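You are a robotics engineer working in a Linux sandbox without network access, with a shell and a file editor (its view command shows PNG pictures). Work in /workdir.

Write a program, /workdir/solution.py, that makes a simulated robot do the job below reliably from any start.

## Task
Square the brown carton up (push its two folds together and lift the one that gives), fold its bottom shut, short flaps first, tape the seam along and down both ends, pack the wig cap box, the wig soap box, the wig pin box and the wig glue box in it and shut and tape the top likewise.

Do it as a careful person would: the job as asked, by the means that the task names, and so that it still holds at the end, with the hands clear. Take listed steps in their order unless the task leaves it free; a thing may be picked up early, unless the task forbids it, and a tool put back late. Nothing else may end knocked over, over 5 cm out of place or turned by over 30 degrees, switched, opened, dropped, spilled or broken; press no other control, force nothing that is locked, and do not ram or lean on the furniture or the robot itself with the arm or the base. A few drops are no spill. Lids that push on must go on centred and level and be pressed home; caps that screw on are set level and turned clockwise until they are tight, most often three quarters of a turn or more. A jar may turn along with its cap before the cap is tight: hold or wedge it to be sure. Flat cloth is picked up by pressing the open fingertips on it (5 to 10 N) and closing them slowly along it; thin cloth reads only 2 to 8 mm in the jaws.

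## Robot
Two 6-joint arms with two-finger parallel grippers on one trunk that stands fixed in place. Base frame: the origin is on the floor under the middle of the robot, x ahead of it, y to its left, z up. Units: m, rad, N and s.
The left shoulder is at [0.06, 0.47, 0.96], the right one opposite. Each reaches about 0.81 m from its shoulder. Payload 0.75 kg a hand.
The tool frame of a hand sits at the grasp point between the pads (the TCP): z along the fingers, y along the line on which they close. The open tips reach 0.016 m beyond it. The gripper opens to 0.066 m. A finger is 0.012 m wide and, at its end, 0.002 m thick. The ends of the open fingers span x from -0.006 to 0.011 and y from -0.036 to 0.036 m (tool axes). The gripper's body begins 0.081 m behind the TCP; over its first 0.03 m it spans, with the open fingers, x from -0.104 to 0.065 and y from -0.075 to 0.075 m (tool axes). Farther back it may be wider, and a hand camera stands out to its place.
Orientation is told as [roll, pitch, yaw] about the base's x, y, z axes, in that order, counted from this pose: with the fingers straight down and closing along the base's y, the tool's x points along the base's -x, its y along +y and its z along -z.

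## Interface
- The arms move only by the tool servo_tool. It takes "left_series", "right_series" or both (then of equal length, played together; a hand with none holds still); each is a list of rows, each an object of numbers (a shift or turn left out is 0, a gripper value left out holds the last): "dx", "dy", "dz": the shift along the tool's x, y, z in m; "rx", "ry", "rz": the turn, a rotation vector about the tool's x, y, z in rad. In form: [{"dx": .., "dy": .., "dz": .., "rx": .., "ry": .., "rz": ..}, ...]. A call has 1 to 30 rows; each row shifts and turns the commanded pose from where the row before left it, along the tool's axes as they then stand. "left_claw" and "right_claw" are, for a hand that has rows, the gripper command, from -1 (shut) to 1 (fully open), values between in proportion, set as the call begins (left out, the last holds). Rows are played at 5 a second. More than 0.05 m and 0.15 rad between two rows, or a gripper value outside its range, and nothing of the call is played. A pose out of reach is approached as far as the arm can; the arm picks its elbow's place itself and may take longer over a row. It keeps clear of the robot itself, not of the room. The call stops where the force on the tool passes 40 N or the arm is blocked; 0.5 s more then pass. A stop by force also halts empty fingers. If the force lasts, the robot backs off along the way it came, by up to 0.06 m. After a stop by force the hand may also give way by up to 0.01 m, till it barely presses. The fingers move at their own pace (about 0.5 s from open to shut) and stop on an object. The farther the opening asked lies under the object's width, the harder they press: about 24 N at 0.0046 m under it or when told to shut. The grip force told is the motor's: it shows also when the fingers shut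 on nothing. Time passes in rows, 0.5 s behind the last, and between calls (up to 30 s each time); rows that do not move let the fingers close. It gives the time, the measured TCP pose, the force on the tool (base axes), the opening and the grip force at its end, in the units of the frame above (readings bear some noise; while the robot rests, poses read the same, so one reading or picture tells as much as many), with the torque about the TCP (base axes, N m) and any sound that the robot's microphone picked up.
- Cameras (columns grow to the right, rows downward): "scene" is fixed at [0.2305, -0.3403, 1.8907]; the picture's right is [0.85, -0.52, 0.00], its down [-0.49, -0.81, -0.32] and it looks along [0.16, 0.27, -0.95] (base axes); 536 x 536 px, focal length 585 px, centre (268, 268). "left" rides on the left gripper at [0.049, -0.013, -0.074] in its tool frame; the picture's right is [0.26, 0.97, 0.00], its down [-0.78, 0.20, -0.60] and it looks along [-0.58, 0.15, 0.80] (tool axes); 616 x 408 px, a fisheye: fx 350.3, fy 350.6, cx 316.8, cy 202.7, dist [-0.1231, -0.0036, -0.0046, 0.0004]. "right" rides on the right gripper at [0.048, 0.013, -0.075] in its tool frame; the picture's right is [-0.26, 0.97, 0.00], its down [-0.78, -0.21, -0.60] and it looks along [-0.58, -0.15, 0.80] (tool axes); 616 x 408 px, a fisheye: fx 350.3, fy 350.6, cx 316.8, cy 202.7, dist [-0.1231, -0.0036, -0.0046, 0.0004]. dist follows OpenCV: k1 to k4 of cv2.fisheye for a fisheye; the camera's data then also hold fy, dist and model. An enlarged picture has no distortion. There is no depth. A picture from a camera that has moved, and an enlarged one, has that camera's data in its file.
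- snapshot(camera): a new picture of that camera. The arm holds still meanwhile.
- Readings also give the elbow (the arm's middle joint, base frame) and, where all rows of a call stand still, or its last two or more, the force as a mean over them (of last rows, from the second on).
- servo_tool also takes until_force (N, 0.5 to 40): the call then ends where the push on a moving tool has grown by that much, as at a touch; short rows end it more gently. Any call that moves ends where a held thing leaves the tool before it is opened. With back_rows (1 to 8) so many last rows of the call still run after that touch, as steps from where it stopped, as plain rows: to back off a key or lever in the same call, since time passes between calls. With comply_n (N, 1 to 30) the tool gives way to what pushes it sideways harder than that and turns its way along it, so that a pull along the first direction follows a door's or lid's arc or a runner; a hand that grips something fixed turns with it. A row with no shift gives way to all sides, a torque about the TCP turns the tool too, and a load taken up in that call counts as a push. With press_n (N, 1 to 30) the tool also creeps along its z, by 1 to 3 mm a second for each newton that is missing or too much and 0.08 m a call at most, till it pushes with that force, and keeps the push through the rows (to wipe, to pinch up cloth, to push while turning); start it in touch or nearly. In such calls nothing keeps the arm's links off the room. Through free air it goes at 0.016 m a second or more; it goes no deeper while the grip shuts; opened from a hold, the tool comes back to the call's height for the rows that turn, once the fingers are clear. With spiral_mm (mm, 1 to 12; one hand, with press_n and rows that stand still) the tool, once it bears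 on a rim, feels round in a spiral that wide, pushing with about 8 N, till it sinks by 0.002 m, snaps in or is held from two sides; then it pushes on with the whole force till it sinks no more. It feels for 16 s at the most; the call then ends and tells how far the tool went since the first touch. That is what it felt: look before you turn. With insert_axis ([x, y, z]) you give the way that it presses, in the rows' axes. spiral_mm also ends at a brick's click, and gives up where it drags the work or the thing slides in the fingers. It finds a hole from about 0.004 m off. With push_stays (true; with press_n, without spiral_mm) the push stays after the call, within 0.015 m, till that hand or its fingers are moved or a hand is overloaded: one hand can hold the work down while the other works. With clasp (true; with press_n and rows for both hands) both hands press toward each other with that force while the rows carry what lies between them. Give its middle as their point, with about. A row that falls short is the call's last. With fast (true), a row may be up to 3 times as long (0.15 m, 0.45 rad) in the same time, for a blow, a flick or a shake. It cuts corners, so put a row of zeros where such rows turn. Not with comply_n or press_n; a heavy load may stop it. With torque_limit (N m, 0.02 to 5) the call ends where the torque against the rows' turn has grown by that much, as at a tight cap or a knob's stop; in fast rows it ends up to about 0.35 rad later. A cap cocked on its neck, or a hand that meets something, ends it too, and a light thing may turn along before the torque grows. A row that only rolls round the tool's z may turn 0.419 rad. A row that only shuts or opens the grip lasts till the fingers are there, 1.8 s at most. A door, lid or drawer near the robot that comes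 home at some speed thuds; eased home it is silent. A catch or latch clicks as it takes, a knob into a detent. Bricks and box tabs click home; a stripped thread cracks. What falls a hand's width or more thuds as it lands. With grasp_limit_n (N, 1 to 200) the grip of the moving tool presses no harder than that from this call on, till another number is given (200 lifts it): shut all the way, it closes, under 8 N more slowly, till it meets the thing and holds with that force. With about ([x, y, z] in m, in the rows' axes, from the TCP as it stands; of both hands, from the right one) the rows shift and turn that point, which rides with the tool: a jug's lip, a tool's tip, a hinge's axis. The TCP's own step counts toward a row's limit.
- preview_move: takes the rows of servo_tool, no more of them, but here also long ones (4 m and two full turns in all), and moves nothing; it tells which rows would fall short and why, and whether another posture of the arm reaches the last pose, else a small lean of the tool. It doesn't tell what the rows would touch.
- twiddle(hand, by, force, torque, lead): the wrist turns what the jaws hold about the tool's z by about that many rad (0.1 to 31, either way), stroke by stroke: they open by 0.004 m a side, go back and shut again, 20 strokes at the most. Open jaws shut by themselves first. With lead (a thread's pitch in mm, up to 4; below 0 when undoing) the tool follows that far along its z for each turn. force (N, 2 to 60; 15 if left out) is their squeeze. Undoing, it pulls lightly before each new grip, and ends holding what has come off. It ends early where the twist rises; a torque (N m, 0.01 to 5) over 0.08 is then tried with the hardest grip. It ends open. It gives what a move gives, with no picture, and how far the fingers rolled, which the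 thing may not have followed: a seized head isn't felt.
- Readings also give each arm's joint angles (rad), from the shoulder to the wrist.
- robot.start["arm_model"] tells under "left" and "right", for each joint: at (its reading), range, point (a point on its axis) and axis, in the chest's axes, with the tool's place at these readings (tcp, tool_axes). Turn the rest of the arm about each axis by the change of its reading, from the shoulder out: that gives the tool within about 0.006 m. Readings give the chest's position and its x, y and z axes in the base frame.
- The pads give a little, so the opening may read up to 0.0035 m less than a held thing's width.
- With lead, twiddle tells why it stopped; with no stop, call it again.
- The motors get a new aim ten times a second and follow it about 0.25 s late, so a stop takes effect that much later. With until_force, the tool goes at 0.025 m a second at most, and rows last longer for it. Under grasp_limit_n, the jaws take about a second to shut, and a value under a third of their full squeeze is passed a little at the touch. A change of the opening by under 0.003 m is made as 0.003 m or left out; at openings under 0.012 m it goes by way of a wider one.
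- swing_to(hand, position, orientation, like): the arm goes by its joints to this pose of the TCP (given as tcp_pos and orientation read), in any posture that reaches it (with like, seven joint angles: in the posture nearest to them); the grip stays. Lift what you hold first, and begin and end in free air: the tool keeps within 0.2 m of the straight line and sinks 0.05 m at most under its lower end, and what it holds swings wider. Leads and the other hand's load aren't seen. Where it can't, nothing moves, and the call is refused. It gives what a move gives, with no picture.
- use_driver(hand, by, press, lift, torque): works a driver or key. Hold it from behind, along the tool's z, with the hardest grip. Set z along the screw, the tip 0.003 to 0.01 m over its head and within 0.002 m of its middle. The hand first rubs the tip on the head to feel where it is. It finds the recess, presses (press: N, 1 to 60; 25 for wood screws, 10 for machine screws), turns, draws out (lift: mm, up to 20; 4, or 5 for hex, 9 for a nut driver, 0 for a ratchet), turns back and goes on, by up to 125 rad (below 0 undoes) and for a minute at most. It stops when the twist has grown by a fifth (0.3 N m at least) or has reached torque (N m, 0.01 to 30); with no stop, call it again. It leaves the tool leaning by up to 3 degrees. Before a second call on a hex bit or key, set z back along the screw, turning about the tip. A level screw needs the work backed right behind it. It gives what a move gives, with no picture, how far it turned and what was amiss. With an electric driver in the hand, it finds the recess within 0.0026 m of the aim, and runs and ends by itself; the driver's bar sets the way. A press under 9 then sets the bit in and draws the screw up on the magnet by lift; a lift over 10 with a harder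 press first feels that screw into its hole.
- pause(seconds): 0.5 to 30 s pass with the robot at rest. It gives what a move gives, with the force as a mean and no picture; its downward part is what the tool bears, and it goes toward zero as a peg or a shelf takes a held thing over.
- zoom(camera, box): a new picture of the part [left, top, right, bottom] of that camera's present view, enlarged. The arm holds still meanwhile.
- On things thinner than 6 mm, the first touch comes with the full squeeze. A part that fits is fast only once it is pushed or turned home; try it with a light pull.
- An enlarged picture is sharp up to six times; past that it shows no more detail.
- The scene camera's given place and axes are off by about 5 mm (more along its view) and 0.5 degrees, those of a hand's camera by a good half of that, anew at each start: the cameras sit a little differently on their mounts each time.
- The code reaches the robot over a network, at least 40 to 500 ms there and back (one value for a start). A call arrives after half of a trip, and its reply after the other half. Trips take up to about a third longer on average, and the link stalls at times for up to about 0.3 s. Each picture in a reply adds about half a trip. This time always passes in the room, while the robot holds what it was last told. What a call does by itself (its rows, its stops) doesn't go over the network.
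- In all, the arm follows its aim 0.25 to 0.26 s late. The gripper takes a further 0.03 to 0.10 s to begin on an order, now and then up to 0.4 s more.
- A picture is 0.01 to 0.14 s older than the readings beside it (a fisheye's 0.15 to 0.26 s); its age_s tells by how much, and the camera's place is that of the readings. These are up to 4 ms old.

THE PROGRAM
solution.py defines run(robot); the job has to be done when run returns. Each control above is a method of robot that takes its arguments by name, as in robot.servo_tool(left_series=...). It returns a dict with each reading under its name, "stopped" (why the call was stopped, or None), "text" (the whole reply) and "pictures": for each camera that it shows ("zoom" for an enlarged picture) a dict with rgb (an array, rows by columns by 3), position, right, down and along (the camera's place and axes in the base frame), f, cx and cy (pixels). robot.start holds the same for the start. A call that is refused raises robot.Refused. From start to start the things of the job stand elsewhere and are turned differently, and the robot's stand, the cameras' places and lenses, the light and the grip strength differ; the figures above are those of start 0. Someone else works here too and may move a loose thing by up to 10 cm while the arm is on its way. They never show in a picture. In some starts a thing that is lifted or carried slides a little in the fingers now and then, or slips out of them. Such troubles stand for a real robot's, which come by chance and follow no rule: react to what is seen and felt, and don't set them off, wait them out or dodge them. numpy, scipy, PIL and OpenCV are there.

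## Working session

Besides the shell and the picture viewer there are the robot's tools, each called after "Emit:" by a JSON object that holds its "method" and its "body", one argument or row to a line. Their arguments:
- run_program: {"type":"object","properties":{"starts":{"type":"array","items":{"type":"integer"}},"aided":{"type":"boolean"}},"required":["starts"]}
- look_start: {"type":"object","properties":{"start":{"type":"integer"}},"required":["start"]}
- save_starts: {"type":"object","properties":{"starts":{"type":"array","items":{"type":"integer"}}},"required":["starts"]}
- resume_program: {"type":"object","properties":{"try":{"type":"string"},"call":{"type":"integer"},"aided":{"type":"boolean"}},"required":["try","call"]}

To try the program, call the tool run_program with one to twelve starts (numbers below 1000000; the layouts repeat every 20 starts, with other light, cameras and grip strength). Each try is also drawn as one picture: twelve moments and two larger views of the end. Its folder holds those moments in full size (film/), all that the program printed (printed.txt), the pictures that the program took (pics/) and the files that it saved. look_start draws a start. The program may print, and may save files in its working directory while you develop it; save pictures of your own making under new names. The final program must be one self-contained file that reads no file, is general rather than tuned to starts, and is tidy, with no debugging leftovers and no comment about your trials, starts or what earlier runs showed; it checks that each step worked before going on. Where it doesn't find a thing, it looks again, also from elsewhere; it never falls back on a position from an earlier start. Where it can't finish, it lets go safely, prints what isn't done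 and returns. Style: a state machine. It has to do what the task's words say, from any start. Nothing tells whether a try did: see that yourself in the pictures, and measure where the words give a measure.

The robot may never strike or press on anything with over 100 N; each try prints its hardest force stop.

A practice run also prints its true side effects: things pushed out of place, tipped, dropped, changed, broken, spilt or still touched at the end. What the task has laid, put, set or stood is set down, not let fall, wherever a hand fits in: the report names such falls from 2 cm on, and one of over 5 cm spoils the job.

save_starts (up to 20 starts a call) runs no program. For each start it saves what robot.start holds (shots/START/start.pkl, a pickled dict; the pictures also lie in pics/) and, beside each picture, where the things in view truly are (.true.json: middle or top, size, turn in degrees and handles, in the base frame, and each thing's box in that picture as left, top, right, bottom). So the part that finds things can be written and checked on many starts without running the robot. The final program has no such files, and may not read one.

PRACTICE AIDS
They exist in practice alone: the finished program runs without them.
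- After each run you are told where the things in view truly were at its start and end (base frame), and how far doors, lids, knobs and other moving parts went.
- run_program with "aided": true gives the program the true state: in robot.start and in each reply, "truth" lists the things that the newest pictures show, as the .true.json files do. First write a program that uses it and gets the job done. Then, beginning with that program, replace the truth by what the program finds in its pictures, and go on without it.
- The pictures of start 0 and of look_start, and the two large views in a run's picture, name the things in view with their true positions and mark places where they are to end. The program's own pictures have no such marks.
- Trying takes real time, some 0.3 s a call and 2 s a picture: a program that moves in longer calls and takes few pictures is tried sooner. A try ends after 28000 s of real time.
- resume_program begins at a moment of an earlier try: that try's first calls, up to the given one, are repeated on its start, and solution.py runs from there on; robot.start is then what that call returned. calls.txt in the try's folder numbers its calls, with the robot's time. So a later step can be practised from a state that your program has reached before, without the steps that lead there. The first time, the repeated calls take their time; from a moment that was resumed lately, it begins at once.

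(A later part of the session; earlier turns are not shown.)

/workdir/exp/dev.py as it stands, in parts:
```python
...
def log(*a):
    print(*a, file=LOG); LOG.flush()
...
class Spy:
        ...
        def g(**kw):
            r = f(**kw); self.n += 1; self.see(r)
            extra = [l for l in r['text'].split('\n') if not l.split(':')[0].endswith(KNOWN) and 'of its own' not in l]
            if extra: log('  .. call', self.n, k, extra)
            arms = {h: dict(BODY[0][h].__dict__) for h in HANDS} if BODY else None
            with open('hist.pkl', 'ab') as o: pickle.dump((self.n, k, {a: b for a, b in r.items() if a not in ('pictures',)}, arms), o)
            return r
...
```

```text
truly, at the start (base frame, m): wig cap box middle [0.386, -0.088, 0.761], turned -92.0 degrees; brown carton inside top [0.456, 0.265, 0.818], turned -90.0 degrees; wig soap box middle [0.472, -0.087, 0.76], turned -90.0 degrees; wig pin box middle [0.554, -0.087, 0.758], turned -89.0 degrees; wig glue box middle [0.626, -0.086, 0.759], turned -87.0 degrees; brown carton left bottom flap middle [0.415, 0.3, 0.748], turned to 0.0 degrees (shut 90.0, open 0.0); brown carton front bottom flap middle [0.411, 0.265, 0.742], turned to 0.0 degrees (shut 90.0, open 0.0); brown carton left wall middle [0.5, 0.3, 0.748], turned to 2.0 degrees (shut 90.0, open 0.0); order tray middle [0.506, -0.087, 0.745], turned -90.0 degrees; red tape gun middle [0.502, 0.509, 0.773], turned -2.0 degrees; brown carton back bottom flap middle [0.411, 0.115, 0.751], turned to 0.0 degrees (shut 90.0, open 0.0); packing tray middle [0.506, 0.508, 0.745], turned -92.0 degrees; brown carton left top flap middle [0.585, 0.3, 0.748], turned to 0.0 degrees (shut 90.0, open 0.0); brown carton right wall middle [0.5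, 0.08, 0.744], turned to 2.0 degrees (shut 90.0, open 0.0); brown carton front top flap middle [0.589, 0.265, 0.742], turned to 0.0 degrees (shut 90.0, open 0.0); brown carton back wall middle [0.5, 0.115, 0.751], turned to 178.0 degrees (shut 90.0, open 0.0)
truly, at the end (base frame, m): brown carton middle [0.343, 0.195, 0.792], turned 30.0 degrees; brown carton left top flap middle [0.32, 0.094, 0.839], turned to 90.0 degrees (shut 90.0, open 0.0); brown carton right top flap middle [0.448, 0.167, 0.839], turned to 90.0 degrees (shut 90.0, open 0.0); brown carton left wall middle [0.288, 0.073, 0.792], turned to 88.2 degrees (shut 90.0, open 0.0); brown carton right wall middle [0.481, 0.187, 0.792], turned to 88.2 degrees (shut 90.0, open 0.0); brown carton front top flap middle [0.363, 0.162, 0.843], turned to 90.3 degrees (shut 90.0, open 0.0); brown carton back top flap middle [0.406, 0.098, 0.843], turned to 90.2 degrees (shut 90.0, open 0.0); red tape gun middle [0.497, 0.51, 0.773], turned -1.0 degrees; packing tray middle [0.507, 0.508, 0.745], turned -92.0 degrees; brown carton back wall middle [0.425, 0.065, 0.792], turned to 91.8 degrees (shut 90.0, open 0.0); order tray middle [0.505, -0.088, 0.745], turned -89.0 degrees; carton leaflet middle [0.838, 0.232, 0.873], turned -98.0 degrees
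truly, parts that move: brown carton left bottom flap turns from 90 (shut) to 0 (open) degrees: 0 at the start, 0 to 143.7 on the way, 89.7 at the end; brown carton front bottom flap turns from 90 (shut) to 0 (open) degrees: 0 at the start, 0 to 90.4 on the way, 90 at the end; brown carton left wall turns from 90 (shut) to 0 (open) degrees: 2 at the start, 2 to 135 on the way, 88.2 at the end; brown carton back bottom flap turns from 90 (shut) to 0 (open) degrees: 0 at the start, -5.9 to 90.5 on the way, 90 at the end; brown carton left top flap turns from 90 (shut) to 0 (open) degrees: 0 at the start, -2.5 to 146.3 on the way, 90 at the end; brown carton right wall turns from 90 (shut) to 0 (open) degrees: 2 at the start, 2 to 135 on the way, 88.2 at the end; brown carton front top flap turns from 90 (shut) to 0 (open) degrees: 0 at the start, -74.1 to 90.4 on the way, 90.3 at the end; brown carton back wall turns from 90 (shut) to 0 (open) degrees: 178 at the start, 45 to 178 on the way, 91.8 at the end
END done 2 0

start 90: the program ran to its end; ended at 1138 s after 609 calls; force stops 0; side effects: none; picture: runs/105_start90/film.png
truly, at the start (base frame, m): brown carton middle [0.346, 0.193, 0.742], turned -92.0 degrees; wig cap box middle [0.242, -0.18, 0.761], turned -96.0 degrees; brown carton inside top [0.301, 0.195, 0.818], turned -92.0 degrees; wig soap box middle [0.328, -0.186, 0.76], turned -95.0 degrees; wig pin box middle [0.41, -0.192, 0.758], turned -93.0 degrees; wig glue box middle [0.482, -0.197, 0.759], turned -92.0 degrees; brown carton back bottom flap middle [0.252, 0.047, 0.751], turned to 0.0 degrees (shut 90.0, open 0.0); brown carton back wall middle [0.34, 0.044, 0.751], turned to 178.0 degrees (shut 90.0, open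 0.0); order tray middle [0.362, -0.189, 0.745], turned -94.0 degrees; brown carton back top flap middle [0.429, 0.04, 0.751], turned to 0.0 degrees (shut 90.0, open 0.0); brown carton left wall middle [0.347, 0.228, 0.748], turned to 2.0 degrees (shut 90.0, open 0.0); brown carton left top flap middle [0.432, 0.225, 0.748], turned to 0.0 degrees (shut 90.0, open 0.0); brown carton left bottom flap middle [0.262, 0.231, 0.748], turned to 0.0 degrees (shut 90.0, open 0.0); brown carton front top flap middle [0.434, 0.19, 0.742], turned to 0.0 degrees (shut 90.0, open 0.0); brown carton front bottom flap middle [0.257, 0.196, 0.742], turned to 0.0 degrees (shut 90.0, open 0.0); red tape gun middle [0.357, 0.491, 0.773], turned -11.0 degrees
truly, at the end (base frame, m): brown carton middle [0.34, 0.167, 0.792], turned 37.0 degrees; brown carton left top flap middle [0.328, 0.065, 0.839], turned to 90.1 degrees (shut 90.0, open 0.0); brown carton right top flap middle [0.448, 0.15, 0.839], turned to 90.0 degrees (shut 90.0, open 0.0); brown carton left wall middle [0.298, 0.04, 0.792], turned to 87.5 degrees (shut 90.0, open 0.0); brown carton right wall middle [0.478, 0.174, 0.792], turned to 87.5 degrees (shut 90.0, open 0.0); brown carton front top flap middle [0.362, 0.136, 0.843], turned to 90.3 degrees (shut 90.0, open 0.0); brown carton back top flap middle [0.414, 0.078, 0.843], turned to 90.3 degrees (shut 90.0, open 0.0); order tray middle [0.362, -0.189, 0.745], turned -94.0 degrees; red tape gun middle [0.347, 0.495, 0.773], turned -10.0 degrees; brown carton back wall middle [0.436, 0.048, 0.792], turned to 92.5 degrees (shut 90.0, open 0.0); carton leaflet middle [0.678, 0.158, 0.873], turned -96.0 degrees; packing tray middle [0.362, 0.49, 0.745], turned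 -101.0 degrees
truly, parts that move: brown carton back bottom flap turns from 90 (shut) to 0 (open) degrees: 0 at the start, -6.4 to 90.4 on the way, 90 at the end; brown carton back wall turns from 90 (shut) to 0 (open) degrees: 178 at the start, 45 to 178 on the way, 92.5 at the end; brown carton back top flap turns from 90 (shut) to 0 (open) degrees: 0 at the start, -74.4 to 90.3 on the way, 90.3 at the end; brown carton left wall turns from 90 (shut) to 0 (open) degrees: 2 at the start, 2 to 135 on the way, 87.5 at the end; brown carton left top flap turns from 90 (shut) to 0 (open) degrees: 0 at the start, 0 to 146.5 on the way, 90.1 at the end; brown carton left bottom flap turns from 90 (shut) to 0 (open) degrees: 0 at the start, 0 to 153.2 on the way, 89.7 at the end; brown carton front top flap turns from 90 (shut) to 0 (open) degrees: 0 at the start, -74.1 to 90.3 on the way, 90.3 at the end; brown carton front bottom flap turns from 90 (shut) to 0 (open) degrees: 0 at the start, -0.6 to 90.4 on the way, 90 at the end
END done 2 0

start 93: the program ran to its end; ended at 1004 s after 587 calls; force stops 0; side effects: none; picture: runs/105_start93/film.png
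truly, at the start (base frame, m): brown carton middle [0.348, 0.165, 0.742], turned -90.0 degrees; wig cap box middle [0.25, -0.207, 0.761], turned -107.0 degrees; brown carton inside top [0.303, 0.165, 0.818], turned -90.0 degrees; wig soap box middle [0.333, -0.228, 0.76], turned -105.0 degrees; wig pin box middle [0.413, -0.249, 0.758], turned -103.0 degrees; wig glue box middle [0.482, -0.267, 0.759], turned -102.0 degrees; brown carton left wall middle [0.348, 0.2, 0.748], turned to 2.0 degrees (shut 90.0, open 0.0); brown carton left bottom flap middle [0.263, 0.2, 0.748], turned to 0.0 degrees (shut 90.0, open 0.0); brown carton front bottom flap middle [0.259, 0.165, 0.742], turned to 0.0 degrees (shut 90.0, open 0.0); order tray middle [0.366, -0.237, 0.745], turned -104.0 degrees; brown carton back wall middle [0.348, 0.015, 0.751], turned to 178.0 degrees (shut 90.0, open 0.0); brown carton left top flap middle [0.433, 0.2, 0.748], turned to 0.0 degrees (shut 90.0, open 0.0); brown carton back bottom flap middle [0.259, 0.015, 0.751], turned to 0.0 degrees (shut 90.0, open 0.0); brown carton front top flap middle [0.437, 0.165, 0.742], turned to 0.0 degrees (shut 90.0, open 0.0); brown carton back top flap middle [0.436, 0.015, 0.751], turned to 0.0 degrees (shut 90.0, open 0.0); red tape gun middle [0.358, 0.437, 0.773], turned -5.0 degrees
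truly, at the end (base frame, m): brown carton middle [0.345, 0.172, 0.792], turned 31.0 degrees; brown carton left top flap middle [0.322, 0.072, 0.839], turned to 90.1 degrees (shut 90.0, open 0.0); red tape gun middle [0.35, 0.438, 0.773], turned -3.0 degrees; brown carton right top flap middle [0.451, 0.144, 0.839], turned to 90.0 degrees (shut 90.0, open 0.0); brown carton left wall middle [0.29, 0.051, 0.792], turned to 87.5 degrees (shut 90.0, open 0.0); brown carton right wall middle [0.483, 0.165, 0.792], turned to 87.5 degrees (shut 90.0, open 0.0); packing tray middle [0.362, 0.436, 0.745], turned -95.0 degrees; brown carton front top flap middle [0.364, 0.14, 0.843], turned to 90.3 degrees (shut 90.0, open 0.0); brown carton back top flap middle [0.409, 0.076, 0.843], turned to 90.3 degrees (shut 90.0, open 0.0); brown carton back wall middle [0.428, 0.043, 0.792], turned to 92.5 degrees (shut 90.0, open 0.0); order tray middle [0.366, -0.237, 0.745], turned -104.0 degrees; carton leaflet middle [0.674, 0.137, 0.873], turned -95.0 degrees
truly, parts that move: brown carton left wall turns from 90 (shut) to 0 (open) degrees: 2 at the start, 2 to 135 on the way, 87.5 at the end; brown carton left bottom flap turns from 90 (shut) to 0 (open) degrees: 0 at the start, 0 to 148.8 on the way, 89.7 at the end; brown carton front bottom flap turns from 90 (shut) to 0 (open) degrees: 0 at the start, 0 to 90.4 on the way, 90 at the end; brown carton back wall turns from 90 (shut) to 0 (open) degrees: 178 at the start, 45 to 178 on the way, 92.5 at the end; brown carton left top flap turns from 90 (shut) to 0 (open) degrees: 0 at the start, 0 to 146.4 on the way, 90.1 at the end; brown carton back bottom flap turns from 90 (shut) to 0 (open) degrees: 0 at the start, -5.8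 to 90.4 on the way, 90 at the end; brown carton front top flap turns from 90 (shut) to 0 (open) degrees: 0 at the start, -72.3 to 90.4 on the way, 90.3 at the end; brown carton back top flap turns from 90 (shut) to 0 (open) degrees: 0 at the start, -73.6 to 90.3 on the way, 90.3 at the end
END done 2 0

start 64: the program ran to its end; ended at 1185 s after 648 calls; force stops 0; side effects: none; picture: runs/105_start64/film.png
truly, at the start (base frame, m): brown carton middle [0.45, 0.215, 0.742], turned -90.0 degrees; wig cap box middle [0.344, -0.198, 0.761], turned -81.0 degrees; brown carton inside top [0.405, 0.215, 0.818], turned -90.0 degrees; wig soap box middle [0.429, -0.18, 0.76], turned -79.0 degrees; wig pin box middle [0.509, -0.164, 0.758], turned -78.0 degrees; wig glue box middle [0.58, -0.15, 0.759], turned -76.0 degrees; brown carton left bottom flap middle [0.365, 0.25, 0.748], turned to 0.0 degrees (shut 90.0, open 0.0); brown carton front bottom flap middle [0.361, 0.215, 0.742], turned to 0.0 degrees (shut 90.0, open 0.0); brown carton left wall middle [0.45, 0.25, 0.748], turned to 2.0 degrees (shut 90.0, open 0.0); brown carton left top flap middle [0.535, 0.25, 0.748], turned to 0.0 degrees (shut 90.0, open 0.0); brown carton back bottom flap middle [0.361, 0.065, 0.751], turned to 0.0 degrees (shut 90.0, open 0.0); brown carton front top flap middle [0.539, 0.215, 0.742], turned to 0.0 degrees (shut 90.0, open 0.0); brown carton back wall middle [0.45, 0.065, 0.751], turned to 178.0 degrees (shut 90.0, open 0.0); red tape gun middle [0.455, 0.478, 0.773], turned -8.0 degrees; packing tray middle [0.459, 0.477, 0.745], turned -98.0 degrees; brown carton back top flap middle [0.539, 0.065, 0.751], turned to 0.0 degrees (shut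 90.0, open 0.0)
truly, at the end (base frame, m): brown carton middle [0.342, 0.177, 0.792], turned 31.0 degrees; brown carton left top flap middle [0.32, 0.075, 0.839], turned to 90.0 degrees (shut 90.0, open 0.0); brown carton right top flap middle [0.447, 0.15, 0.839], turned to 90.0 degrees (shut 90.0, open 0.0); brown carton left wall middle [0.288, 0.055, 0.792], turned to 88.5 degrees (shut 90.0, open 0.0); brown carton right wall middle [0.479, 0.17, 0.792], turned to 88.5 degrees (shut 90.0, open 0.0); red tape gun middle [0.426, 0.484, 0.773], turned -6.0 degrees; brown carton front top flap middle [0.362, 0.145, 0.843], turned to 90.3 degrees (shut 90.0, open 0.0); brown carton back top flap middle [0.405, 0.08, 0.843], turned to 90.3 degrees (shut 90.0, open 0.0); packing tray middle [0.459, 0.477, 0.745], turned -98.0 degrees; brown carton back wall middle [0.425, 0.047, 0.792], turned to 91.5 degrees (shut 90.0, open 0.0); order tray middle [0.462, -0.174, 0.745], turned -78.0 degrees; carton leaflet middle [0.788, 0.147, 0.873], turned -100.0 degrees
truly, parts that move: brown carton left bottom flap turns from 90 (shut) to 0 (open) degrees: 0 at the start, 0 to 149 on the way, 89.7 at the end; brown carton front bottom flap turns from 90 (shut) to 0 (open) degrees: 0 at the start, 0 to 90.4 on the way, 90 at the end; brown carton left wall turns from 90 (shut) to 0 (open) degrees: 2 at the start, 2 to 135 on the way, 88.5 at the end; brown carton left top flap turns from 90 (shut) to 0 (open) degrees: 0 at the start, 0 to 146.3 on the way, 90 at the end; brown carton back bottom flap turns from 90 (shut) to 0 (open) degrees: 0 at the start, -21.4 to 90.4 on the way, 90 at the end; brown carton front top flap turns from 90 (shut) to 0 (open) degrees: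 0 at the start, -65.7 to 90.3 on the way, 90.3 at the end; brown carton back wall turns from 90 (shut) to 0 (open) degrees: 178 at the start, 45 to 178 on the way, 91.5 at the end; brown carton back top flap turns from 90 (shut) to 0 (open) degrees: 0 at the start, -74.4 to 90.3 on the way, 90.3 at the end
END done 2 0

start 65: the program ran to its end; ended at 1042 s after 587 calls; force stops 0; side effects: none; picture: runs/105_start65/film.png
truly, at the start (base frame, m): brown carton middle [0.45, 0.165, 0.742], turned -90.0 degrees; wig cap box middle [0.342, -0.246, 0.761], turned -95.0 degrees; brown carton inside top [0.405, 0.165, 0.818], turned -90.0 degrees; wig soap box middle [0.428, -0.249, 0.76], turned -93.0 degrees; wig pin box middle [0.51, -0.253, 0.758], turned -92.0 degrees; wig glue box middle [0.582, -0.256, 0.759], turned -90.0 degrees; order tray middle [0.462, -0.251, 0.745], turned -93.0 degrees; brown carton left bottom flap middle [0.365, 0.2, 0.748], turned to 0.0 degrees (shut 90.0, open 0.0); brown carton right bottom flap middle [0.365, -0.02, 0.744], turned to -0.0 degrees (shut 90.0, open 0.0); brown carton front bottom flap middle [0.361, 0.165, 0.742], turned to 0.0 degrees (shut 90.0, open 0.0); brown carton right wall middle [0.45, -0.02, 0.744], turned to 2.0 degrees (shut 90.0, open 0.0); brown carton back bottom flap middle [0.361, 0.015, 0.751], turned to 0.0 degrees (shut 90.0, open 0.0); brown carton left wall middle [0.45, 0.2, 0.748], turned to 2.0 degrees (shut 90.0, open 0.0); brown carton back wall middle [0.45, 0.015, 0.751], turned to 178.0 degrees (shut 90.0, open 0.0); brown carton back top flap middle [0.539, 0.015, 0.751], turned to 0.0 degrees (shut 90.0, open 0.0); brown carton left top flap middle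 [0.535, 0.2, 0.748], turned to 0.0 degrees (shut 90.0, open 0.0)
truly, at the end (base frame, m): brown carton middle [0.344, 0.17, 0.792], turned 31.0 degrees; red tape gun middle [0.454, 0.412, 0.773], turned 1.0 degrees; brown carton left top flap middle [0.323, 0.07, 0.839], turned to 90.0 degrees (shut 90.0, open 0.0); packing tray middle [0.47, 0.413, 0.745], turned -91.0 degrees; brown carton right top flap middle [0.451, 0.143, 0.839], turned to 90.2 degrees (shut 90.0, open 0.0); brown carton left wall middle [0.291, 0.048, 0.792], turned to 87.4 degrees (shut 90.0, open 0.0); brown carton right wall middle [0.483, 0.164, 0.792], turned to 87.4 degrees (shut 90.0, open 0.0); brown carton front top flap middle [0.364, 0.138, 0.843], turned to 90.3 degrees (shut 90.0, open 0.0); brown carton back top flap middle [0.409, 0.075, 0.843], turned to 90.3 degrees (shut 90.0, open 0.0); brown carton back wall middle [0.429, 0.042, 0.792], turned to 92.6 degrees (shut 90.0, open 0.0); order tray middle [0.462, -0.251, 0.745], turned -93.0 degrees; carton leaflet middle [0.794, 0.115, 0.873], turned -91.0 degrees
truly, parts that move: brown carton left bottom flap turns from 90 (shut) to 0 (open) degrees: 0 at the start, 0 to 145.7 on the way, 89.7 at the end; brown carton right bottom flap turns from 90 (shut) to 0 (open) degrees: -0 at the start, -0.1 to 150 on the way, 89.8 at the end; brown carton front bottom flap turns from 90 (shut) to 0 (open) degrees: 0 at the start, 0 to 90.4 on the way, 90 at the end; brown carton right wall turns from 90 (shut) to 0 (open) degrees: 2 at the start, 2 to 135 on the way, 87.4 at the end; brown carton back bottom flap turns from 90 (shut) to 0 (open) degrees: 0 at the start, -12.6 to 90.4 on the way, 90 at the end; brown carton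 left wall turns from 90 (shut) to 0 (open) degrees: 2 at the start, 2 to 135 on the way, 87.4 at the end; brown carton back wall turns from 90 (shut) to 0 (open) degrees: 178 at the start, 45 to 178 on the way, 92.6 at the end; brown carton back top flap turns from 90 (shut) to 0 (open) degrees: 0 at the start, -74.9 to 90.3 on the way, 90.3 at the end
END done 2 0

start 72: the program ran to its end; ended at 1016 s after 562 calls; force stops 0; side effects: none; picture: runs/105_start72/film.png
truly, at the start (base frame, m): wig cap box middle [0.306, -0.185, 0.761], turned -109.0 degrees; brown carton inside top [0.355, 0.165, 0.818], turned -90.0 degrees; wig soap box middle [0.388, -0.209, 0.76], turned -107.0 degrees; wig pin box middle [0.467, -0.232, 0.758], turned -106.0 degrees; wig glue box middle [0.536, -0.253, 0.759], turned -104.0 degrees; brown carton back bottom flap middle [0.311, 0.015, 0.751], turned to 0.0 degrees (shut 90.0, open 0.0); brown carton back wall middle [0.4, 0.015, 0.751], turned to 178.0 degrees (shut 90.0, open 0.0); order tray middle [0.421, -0.219, 0.745], turned -106.0 degrees; brown carton front bottom flap middle [0.311, 0.165, 0.742], turned to 0.0 degrees (shut 90.0, open 0.0); brown carton left bottom flap middle [0.315, 0.2, 0.748], turned to 0.0 degrees (shut 90.0, open 0.0); brown carton back top flap middle [0.489, 0.015, 0.751], turned to 0.0 degrees (shut 90.0, open 0.0); brown carton left wall middle [0.4, 0.2, 0.748], turned to 2.0 degrees (shut 90.0, open 0.0); brown carton front top flap middle [0.489, 0.165, 0.742], turned to 0.0 degrees (shut 90.0, open 0.0); brown carton left top flap middle [0.485, 0.2, 0.748], turned to 0.0 degrees (shut 90.0, open 0.0)
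truly, at the end (base frame, m): brown carton middle [0.338, 0.173, 0.792], turned 31.0 degrees; red tape gun middle [0.403, 0.399, 0.773], turned 2.0 degrees; packing tray middle [0.42, 0.395, 0.745], turned -90.0 degrees; brown carton left top flap middle [0.317, 0.072, 0.839], turned to 90.1 degrees (shut 90.0, open 0.0); brown carton right top flap middle [0.445, 0.146, 0.839], turned to 90.0 degrees (shut 90.0, open 0.0); brown carton left wall middle [0.285, 0.051, 0.792], turned to 87.4 degrees (shut 90.0, open 0.0); brown carton right wall middle [0.476, 0.167, 0.792], turned to 87.4 degrees (shut 90.0, open 0.0); brown carton back top flap middle [0.404, 0.077, 0.843], turned to 90.3 degrees (shut 90.0, open 0.0); brown carton front top flap middle [0.358, 0.14, 0.843], turned to 90.3 degrees (shut 90.0, open 0.0); brown carton back wall middle [0.423, 0.045, 0.792], turned to 92.6 degrees (shut 90.0, open 0.0); order tray middle [0.421, -0.219, 0.745], turned -106.0 degrees; carton leaflet middle [0.734, 0.086, 0.873], turned -92.0 degrees
truly, parts that move: brown carton back bottom flap turns from 90 (shut) to 0 (open) degrees: 0 at the start, -12.9 to 90.4 on the way, 90 at the end; brown carton back wall turns from 90 (shut) to 0 (open) degrees: 178 at the start, 45 to 178 on the way, 92.6 at the end; brown carton front bottom flap turns from 90 (shut) to 0 (open) degrees: 0 at the start, -9.1 to 90.4 on the way, 90 at the end; brown carton left bottom flap turns from 90 (shut) to 0 (open) degrees: 0 at the start, 0 to 152 on the way, 89.7 at the end; brown carton back top flap turns from 90 (shut) to 0 (open) degrees: 0 at the start, -74.6 to 90.3 on the way, 90.3 at the end; brown carton left wall turns from 90 (shut) to 0 (open) degrees: 2 at the start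, 2 to 135 on the way, 87.4 at the end; brown carton front top flap turns from 90 (shut) to 0 (open) degrees: 0 at the start, -74.7 to 90.4 on the way, 90.3 at the end; brown carton left top flap turns from 90 (shut) to 0 (open) degrees: 0 at the start, 0 to 146.5 on the way, 90.1 at the end
END done 2 0

start 58: the program ran to its end; ended at 1094 s after 644 calls; force stops 0; side effects: none; picture: runs/105_start58/film.png
truly, at the start (base frame, m): brown carton middle [0.5, 0.115, 0.742], turned -90.0 degrees; wig cap box middle [0.403, -0.241, 0.761], turned -87.0 degrees; brown carton inside top [0.455, 0.115, 0.818], turned -90.0 degrees; wig soap box middle [0.489, -0.232, 0.76], turned -85.0 degrees; wig pin box middle [0.57, -0.224, 0.758], turned -83.0 degrees; wig glue box middle [0.642, -0.217, 0.759], turned -82.0 degrees; brown carton left bottom flap middle [0.415, 0.15, 0.748], turned to 0.0 degrees (shut 90.0, open 0.0); brown carton front bottom flap middle [0.411, 0.115, 0.742], turned to 0.0 degrees (shut 90.0, open 0.0); brown carton back bottom flap middle [0.411, -0.035, 0.751], turned to 0.0 degrees (shut 90.0, open 0.0); brown carton left wall middle [0.5, 0.15, 0.748], turned to 2.0 degrees (shut 90.0, open 0.0); brown carton back wall middle [0.5, -0.035, 0.751], turned to 178.0 degrees (shut 90.0, open 0.0); brown carton left top flap middle [0.585, 0.15, 0.748], turned to 0.0 degrees (shut 90.0, open 0.0); brown carton front top flap middle [0.589, 0.115, 0.742], turned to 0.0 degrees (shut 90.0, open 0.0); brown carton back top flap middle [0.589, -0.035, 0.751], turned to 0.0 degrees (shut 90.0, open 0.0); order tray middle [0.522, -0.229, 0.745], turned -84.0 degrees; red tape gun middle [0.509, 0.39, 0.773], turned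 2.0 degrees
truly, at the end (base frame, m): brown carton middle [0.346, 0.18, 0.792], turned 31.0 degrees; red tape gun middle [0.5, 0.393, 0.773], turned 3.0 degrees; packing tray middle [0.514, 0.39, 0.745], turned -88.0 degrees; brown carton left top flap middle [0.325, 0.079, 0.839], turned to 90.1 degrees (shut 90.0, open 0.0); brown carton right top flap middle [0.452, 0.153, 0.839], turned to 90.0 degrees (shut 90.0, open 0.0); brown carton left wall middle [0.293, 0.058, 0.792], turned to 87.4 degrees (shut 90.0, open 0.0); brown carton right wall middle [0.484, 0.174, 0.792], turned to 87.4 degrees (shut 90.0, open 0.0); brown carton front top flap middle [0.365, 0.147, 0.843], turned to 90.3 degrees (shut 90.0, open 0.0); brown carton back top flap middle [0.411, 0.085, 0.843], turned to 90.3 degrees (shut 90.0, open 0.0); brown carton back wall middle [0.431, 0.052, 0.792], turned to 92.6 degrees (shut 90.0, open 0.0); order tray middle [0.522, -0.229, 0.745], turned -84.0 degrees
truly, parts that move: brown carton left bottom flap turns from 90 (shut) to 0 (open) degrees: 0 at the start, 0 to 150.7 on the way, 89.7 at the end; brown carton front bottom flap turns from 90 (shut) to 0 (open) degrees: 0 at the start, -2 to 90.4 on the way, 90 at the end; brown carton back bottom flap turns from 90 (shut) to 0 (open) degrees: 0 at the start, -12.4 to 90.4 on the way, 90 at the end; brown carton left wall turns from 90 (shut) to 0 (open) degrees: 2 at the start, 2 to 135 on the way, 87.4 at the end; brown carton back wall turns from 90 (shut) to 0 (open) degrees: 178 at the start, 45 to 178 on the way, 92.6 at the end; brown carton left top flap turns from 90 (shut) to 0 (open) degrees: 0 at the start, 0 to 146.3 on the way, 90.1 at the end; brown carton front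 top flap turns from 90 (shut) to 0 (open) degrees: 0 at the start, -70.8 to 90.4 on the way, 90.3 at the end; brown carton back top flap turns from 90 (shut) to 0 (open) degrees: 0 at the start, -71.5 to 90.3 on the way, 90.3 at the end
END done 2 0

start 60: the program ran to its end; ended at 1372 s after 756 calls; force stops 0; side effects: none; picture: runs/105_start60/film.png
truly, at the start (base frame, m): wig cap box middle [0.391, -0.276, 0.761], turned -79.0 degrees; brown carton inside top [0.455, 0.165, 0.818], turned -90.0 degrees; wig soap box middle [0.475, -0.256, 0.76], turned -78.0 degrees; wig pin box middle [0.555, -0.238, 0.758], turned -76.0 degrees; wig glue box middle [0.625, -0.222, 0.759], turned -75.0 degrees; brown carton front bottom flap middle [0.411, 0.165, 0.742], turned to 0.0 degrees (shut 90.0, open 0.0); brown carton left bottom flap middle [0.415, 0.2, 0.748], turned to 0.0 degrees (shut 90.0, open 0.0); brown carton back bottom flap middle [0.411, 0.015, 0.751], turned to 0.0 degrees (shut 90.0, open 0.0); brown carton right bottom flap middle [0.415, -0.02, 0.744], turned to -0.0 degrees (shut 90.0, open 0.0); brown carton left wall middle [0.5, 0.2, 0.748], turned to 2.0 degrees (shut 90.0, open 0.0); brown carton back wall middle [0.5, 0.015, 0.751], turned to 178.0 degrees (shut 90.0, open 0.0); brown carton right wall middle [0.5, -0.02, 0.744], turned to 2.0 degrees (shut 90.0, open 0.0); brown carton left top flap middle [0.585, 0.2, 0.748], turned to 0.0 degrees (shut 90.0, open 0.0); brown carton front top flap middle [0.589, 0.165, 0.742], turned to 0.0 degrees (shut 90.0, open 0.0); brown carton back top flap middle [0.589, 0.015, 0.751], turned to 0.0 degrees (shut 90.0, open 0.0); brown carton right top flap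 middle [0.585, -0.02, 0.744], turned to -0.0 degrees (shut 90.0, open 0.0)
truly, at the end (base frame, m): brown carton middle [0.349, 0.172, 0.792], turned 28.0 degrees; red tape gun middle [0.481, 0.413, 0.773], turned 4.0 degrees; packing tray middle [0.506, 0.411, 0.745], turned -87.0 degrees; brown carton left top flap middle [0.322, 0.073, 0.839], turned to 90.0 degrees (shut 90.0, open 0.0); brown carton right top flap middle [0.454, 0.139, 0.839], turned to 90.0 degrees (shut 90.0, open 0.0); brown carton left wall middle [0.29, 0.053, 0.792], turned to 87.5 degrees (shut 90.0, open 0.0); brown carton right wall middle [0.487, 0.159, 0.792], turned to 87.5 degrees (shut 90.0, open 0.0); brown carton front top flap middle [0.367, 0.138, 0.843], turned to 90.3 degrees (shut 90.0, open 0.0); brown carton back top flap middle [0.409, 0.073, 0.843], turned to 90.3 degrees (shut 90.0, open 0.0); brown carton back wall middle [0.427, 0.04, 0.792], turned to 92.5 degrees (shut 90.0, open 0.0); order tray middle [0.508, -0.249, 0.745], turned -77.0 degrees; carton leaflet middle [0.836, 0.104, 0.873], turned -80.0 degrees
truly, parts that move: brown carton front bottom flap turns from 90 (shut) to 0 (open) degrees: 0 at the start, -7.3 to 90.4 on the way, 90 at the end; brown carton left bottom flap turns from 90 (shut) to 0 (open) degrees: 0 at the start, 0 to 144.9 on the way, 89.7 at the end; brown carton back bottom flap turns from 90 (shut) to 0 (open) degrees: 0 at the start, -11.4 to 90.4 on the way, 90 at the end; brown carton right bottom flap turns from 90 (shut) to 0 (open) degrees: -0 at the start, -0.1 to 151.7 on the way, 89.7 at the end; brown carton left wall turns from 90 (shut) to 0 (open) degrees: 2 at the start, 2 to 134.7 on the way, 87.5 at the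 end; brown carton back wall turns from 90 (shut) to 0 (open) degrees: 178 at the start, 45.3 to 178 on the way, 92.5 at the end; brown carton right wall turns from 90 (shut) to 0 (open) degrees: 2 at the start, 2 to 134.7 on the way, 87.5 at the end; brown carton left top flap turns from 90 (shut) to 0 (open) degrees: 0 at the start, 0 to 146.4 on the way, 90 at the end
END done 2 0

start 97: the program ran to its end; ended at 148 s after 126 calls; force stops 0; side effects: none; picture: runs/105_start97/film.png
truly, at the start (base frame, m): brown carton middle [0.35, 0.165, 0.742], turned -90.0 degrees; wig cap box middle [0.231, -0.233, 0.761], turned -102.0 degrees; brown carton inside top [0.305, 0.165, 0.818], turned -90.0 degrees; wig soap box middle [0.316, -0.248, 0.76], turned -101.0 degrees; wig pin box middle [0.396, -0.262, 0.758], turned -99.0 degrees; wig glue box middle [0.467, -0.274, 0.759], turned -97.0 degrees; order tray middle [0.349, -0.254, 0.745], turned -100.0 degrees; brown carton right wall middle [0.35, -0.02, 0.744], turned to 2.0 degrees (shut 90.0, open 0.0); brown carton right top flap middle [0.435, -0.02, 0.744], turned to -0.0 degrees (shut 90.0, open 0.0); brown carton back wall middle [0.35, 0.015, 0.751], turned to 178.0 degrees (shut 90.0, open 0.0); brown carton back top flap middle [0.439, 0.015, 0.751], turned to 0.0 degrees (shut 90.0, open 0.0); brown carton right bottom flap middle [0.265, -0.02, 0.744], turned to -0.0 degrees (shut 90.0, open 0.0); brown carton left wall middle [0.35, 0.2, 0.748], turned to 2.0 degrees (shut 90.0, open 0.0); brown carton back bottom flap middle [0.261, 0.015, 0.751], turned to 0.0 degrees (shut 90.0, open 0.0); brown carton front bottom flap middle [0.261, 0.165, 0.742], turned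 to 0.0 degrees (shut 90.0, open 0.0); brown carton left bottom flap middle [0.265, 0.2, 0.748], turned to 0.0 degrees (shut 90.0, open 0.0)
truly, at the end (base frame, m): brown carton middle [0.35, 0.165, 0.742], turned -90.0 degrees; wig cap box middle [0.231, -0.233, 0.761], turned -102.0 degrees; brown carton inside top [0.305, 0.165, 0.818], turned -90.0 degrees; wig soap box middle [0.316, -0.248, 0.76], turned -101.0 degrees; wig pin box middle [0.396, -0.262, 0.758], turned -99.0 degrees; wig glue box middle [0.467, -0.274, 0.759], turned -97.0 degrees; brown carton left top flap middle [0.435, 0.2, 0.748], turned to 0.0 degrees (shut 90.0, open 0.0); brown carton front top flap middle [0.439, 0.165, 0.742], turned to 0.0 degrees (shut 90.0, open 0.0); brown carton left wall middle [0.35, 0.2, 0.748], turned to 2.0 degrees (shut 90.0, open 0.0); brown carton back top flap middle [0.439, 0.015, 0.751], turned to 0.0 degrees (shut 90.0, open 0.0); brown carton back wall middle [0.35, 0.015, 0.751], turned to 178.0 degrees (shut 90.0, open 0.0); brown carton left bottom flap middle [0.265, 0.2, 0.748], turned to 0.0 degrees (shut 90.0, open 0.0); brown carton front bottom flap middle [0.261, 0.165, 0.742], turned to 0.0 degrees (shut 90.0, open 0.0); brown carton right top flap middle [0.435, -0.02, 0.744], turned to -0.0 degrees (shut 90.0, open 0.0); brown carton right wall middle [0.35, -0.02, 0.744], turned to 2.0 degrees (shut 90.0, open 0.0); brown carton back bottom flap middle [0.261, 0.015, 0.751], turned to 0.0 degrees (shut 90.0, open 0.0)
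truly, parts that move: brown carton right wall turns from 90 (shut) to 0 (open) degrees: 2 at the start, 2 to 2 on the way, 2 at the end; brown carton right top flap turns from 90 (shut) to 0 (open) degrees: -0 at the start, -0 to -0 on the way, -0 at the end; brown carton back wall turns from 90 (shut) to 0 (open) degrees: 178 at the start, 178 to 178 on the way, 178 at the end; brown carton back top flap turns from 90 (shut) to 0 (open) degrees: 0 at the start, 0 to 0 on the way, 0 at the end; brown carton right bottom flap turns from 90 (shut) to 0 (open) degrees: -0 at the start, -0 to -0 on the way, -0 at the end; brown carton left wall turns from 90 (shut) to 0 (open) degrees: 2 at the start, 2 to 2 on the way, 2 at the end; brown carton back bottom flap turns from 90 (shut) to 0 (open) degrees: 0 at the start, 0 to 0 on the way, 0 at the end; brown carton front bottom flap turns from 90 (shut) to 0 (open) degrees: 0 at the start, 0 to 0 on the way, 0 at the end
Stopped before 'survey' (last trouble: the red tape gun isn't to be seen). Not done: shutting and taping the bottom, packing the wig cap box, packing the wig soap box, packing the wig pin box, packing the wig glue box, shutting and taping the top.
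END survey 0 4
```

```bash
cd /workdir && cp -r src keep/src_105; cat > tools/sum.sh <<'E'
# sum.sh RUN (e.g. 105): troubles and state chain per start
cd /workdir; for d in runs/$1_start*; do echo "== ${d#runs/}"; grep -h -E "TROUBLE" $d/log.txt | cut -c1-150; grep -h "STATE" $d/log.txt | awk '{printf "%s ", $2}' | sed 's/look //g; s/pack count/P/g; s/fetch tape put_back inspect/T/g; s/short_flaps tuck_in long_flaps/F/g; s/turn_over turn_over shift spread/O/'; grep -h -E "  tape (again )?\[" $d/log.txt | tr -d '\n' | sed 's/  */ /g'; echo; done
E
bash tools/sum.sh 105; grep -v "travel\|cost" runs/105_start97/log.txt | cut -c1-220
```

```text
== 105_start51
survey drag square_up stand_up F T O P P P P shift F T  tape [1. 1. 1.] tape [1. 1. 1.]
== 105_start58
    TROUBLE a move was stopped: stopped (right hand): the held thing left the tool; the commanded pose is now the measured one
    TROUBLE the wig pin box has been moved
    TROUBLE a move was stopped: stopped in row 4 (right hand): the held thing left the tool; the commanded pose is now the measured one
survey drag square_up stand_up F T O P P pack retreat count pack retreat P pack retreat count P shift F T  tape [1. 1. 1.] tape [1. 1. 1.]
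== 105_start60
    TROUBLE the wig glue box has been moved
    TROUBLE the wig glue box has been moved
survey drag square_up stand_up F T T O P P P pack retreat pack retreat P shift short_flaps tuck_in tuck_in long_flaps T  tape [0.625 0. 0. ] tape [1. 1. 1.] tape [1. 1. 1.]
== 105_start64
    TROUBLE the handle has jammed in the fingers
survey drag square_up stand_up F T O P P P P shift F fetch retreat put_back inspect T  tape [1. 1. 1.] tape [0. 0. 0.] tape [1. 1. 1.]
== 105_start65
survey drag square_up stand_up F T O P P P P shift F T  tape [1. 1. 1.] tape [1. 1. 1.]
== 105_start71
    TROUBLE the wig pin box has been moved
survey drag square_up stand_up F T O P P pack retreat P P shift F T  tape [1. 1. 1.] tape [1. 1. 1.]
== 105_start72
survey square_up stand_up F T O P P P P shift F T  tape [1. 1. 1.] tape [1. 1. 1.]
== 105_start83
    TROUBLE the wig cap box has been moved
    TROUBLE the fingers have come down on the wig cap box
    TROUBLE the fingers have come down on the wig cap box
survey drag square_up stand_up F T O pack retreat pack retreat pack retreat P P P P shift F T  tape [1. 1. 1.] tape [1. 1. 1.]
== 105_start86
    TROUBLE the right fingertip doesn't meet its fold
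    TROUBLE the handle has jammed in the fingers
survey drag square_up retreat drag square_up stand_up F fetch retreat put_back inspect T O P P P P shift F T  tape [0. 0. 0.] tape [1. 1. 1.] tape [1. 1. 1.]
== 105_start90
survey drag square_up stand_up F T O P P P P shift short_flaps tuck_in tuck_in long_flaps shift T  tape [1. 1. 1.] tape [1. 1. 1.]
== 105_start93
survey drag square_up stand_up F T O P P P P shift F T  tape [1. 1. 1.] tape [1. 1. 1.]
== 105_start97
    TROUBLE the red tape gun isn't to be seen
    TROUBLE the red tape gun isn't to be seen
survey retreat survey retreat 
STATE survey [0 t0]
    calibrated 3850 8944 [array([ 0.21, -0.08,  0.09, -0.03, -0.11,  2.95, -2.3 , -1.03, -1.48, -0.11, -0.09,  0.02]), array([-0.23,  0.21, -0.09,  1.4 , -0.66,  1.56,  0.46,  3.01, -1.52,  0.04, -0.13,  0.01])]
  FOUND red tape gun 360,418,773 y2 q-0.03 | true 355,399,773 y-1.0 t0
  FOUND red tape gun 351,492,773 y-130 q0.00 | true 355,399,773 y-1.0 t0
  FOUND red tape gun 258,466,773 y-122 q0.07 | true 355,399,773 y-1.0 t0
  FOUND red tape gun 150,-700,773 y0 q0.00 | true 355,399,773 y-1.0 t0
    TROUBLE the red tape gun isn't to be seen
STATE retreat [63 t73]
STATE survey [63 t73]
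    calibrated 4037 9216 [array([ 0.24, -0.01,  0.  , -0.06, -0.03,  2.93, -2.78, -1.09, -2.56, -0.12, -0.01,  0.02]), array([-0.19,  0.3 , -0.22,  1.37, -0.58,  1.58,  0.79,  2.85, -2.03, -0.01, -0.2 ,  0.01])]
  FOUND red tape gun 357,416,773 y-2 q0.18 | true 355,399,773 y-1.0 t0
  FOUND red tape gun 359,498,773 y45 q0.00 | true 355,399,773 y-1.0 t0
  FOUND red tape gun 341,371,773 y-36 q-0.04 | true 355,399,773 y-1.0 t0
  FOUND red tape gun 150,-700,773 y0 q0.00 | true 355,399,773 y-1.0 t0
    TROUBLE the red tape gun isn't to be seen
STATE retreat [126 t148]
GIVE UP survey the red tape gun isn't to be seen
END survey taped 0 ['wig cap box', 'wig soap box', 'wig pin box', 'wig glue box'] t148
```

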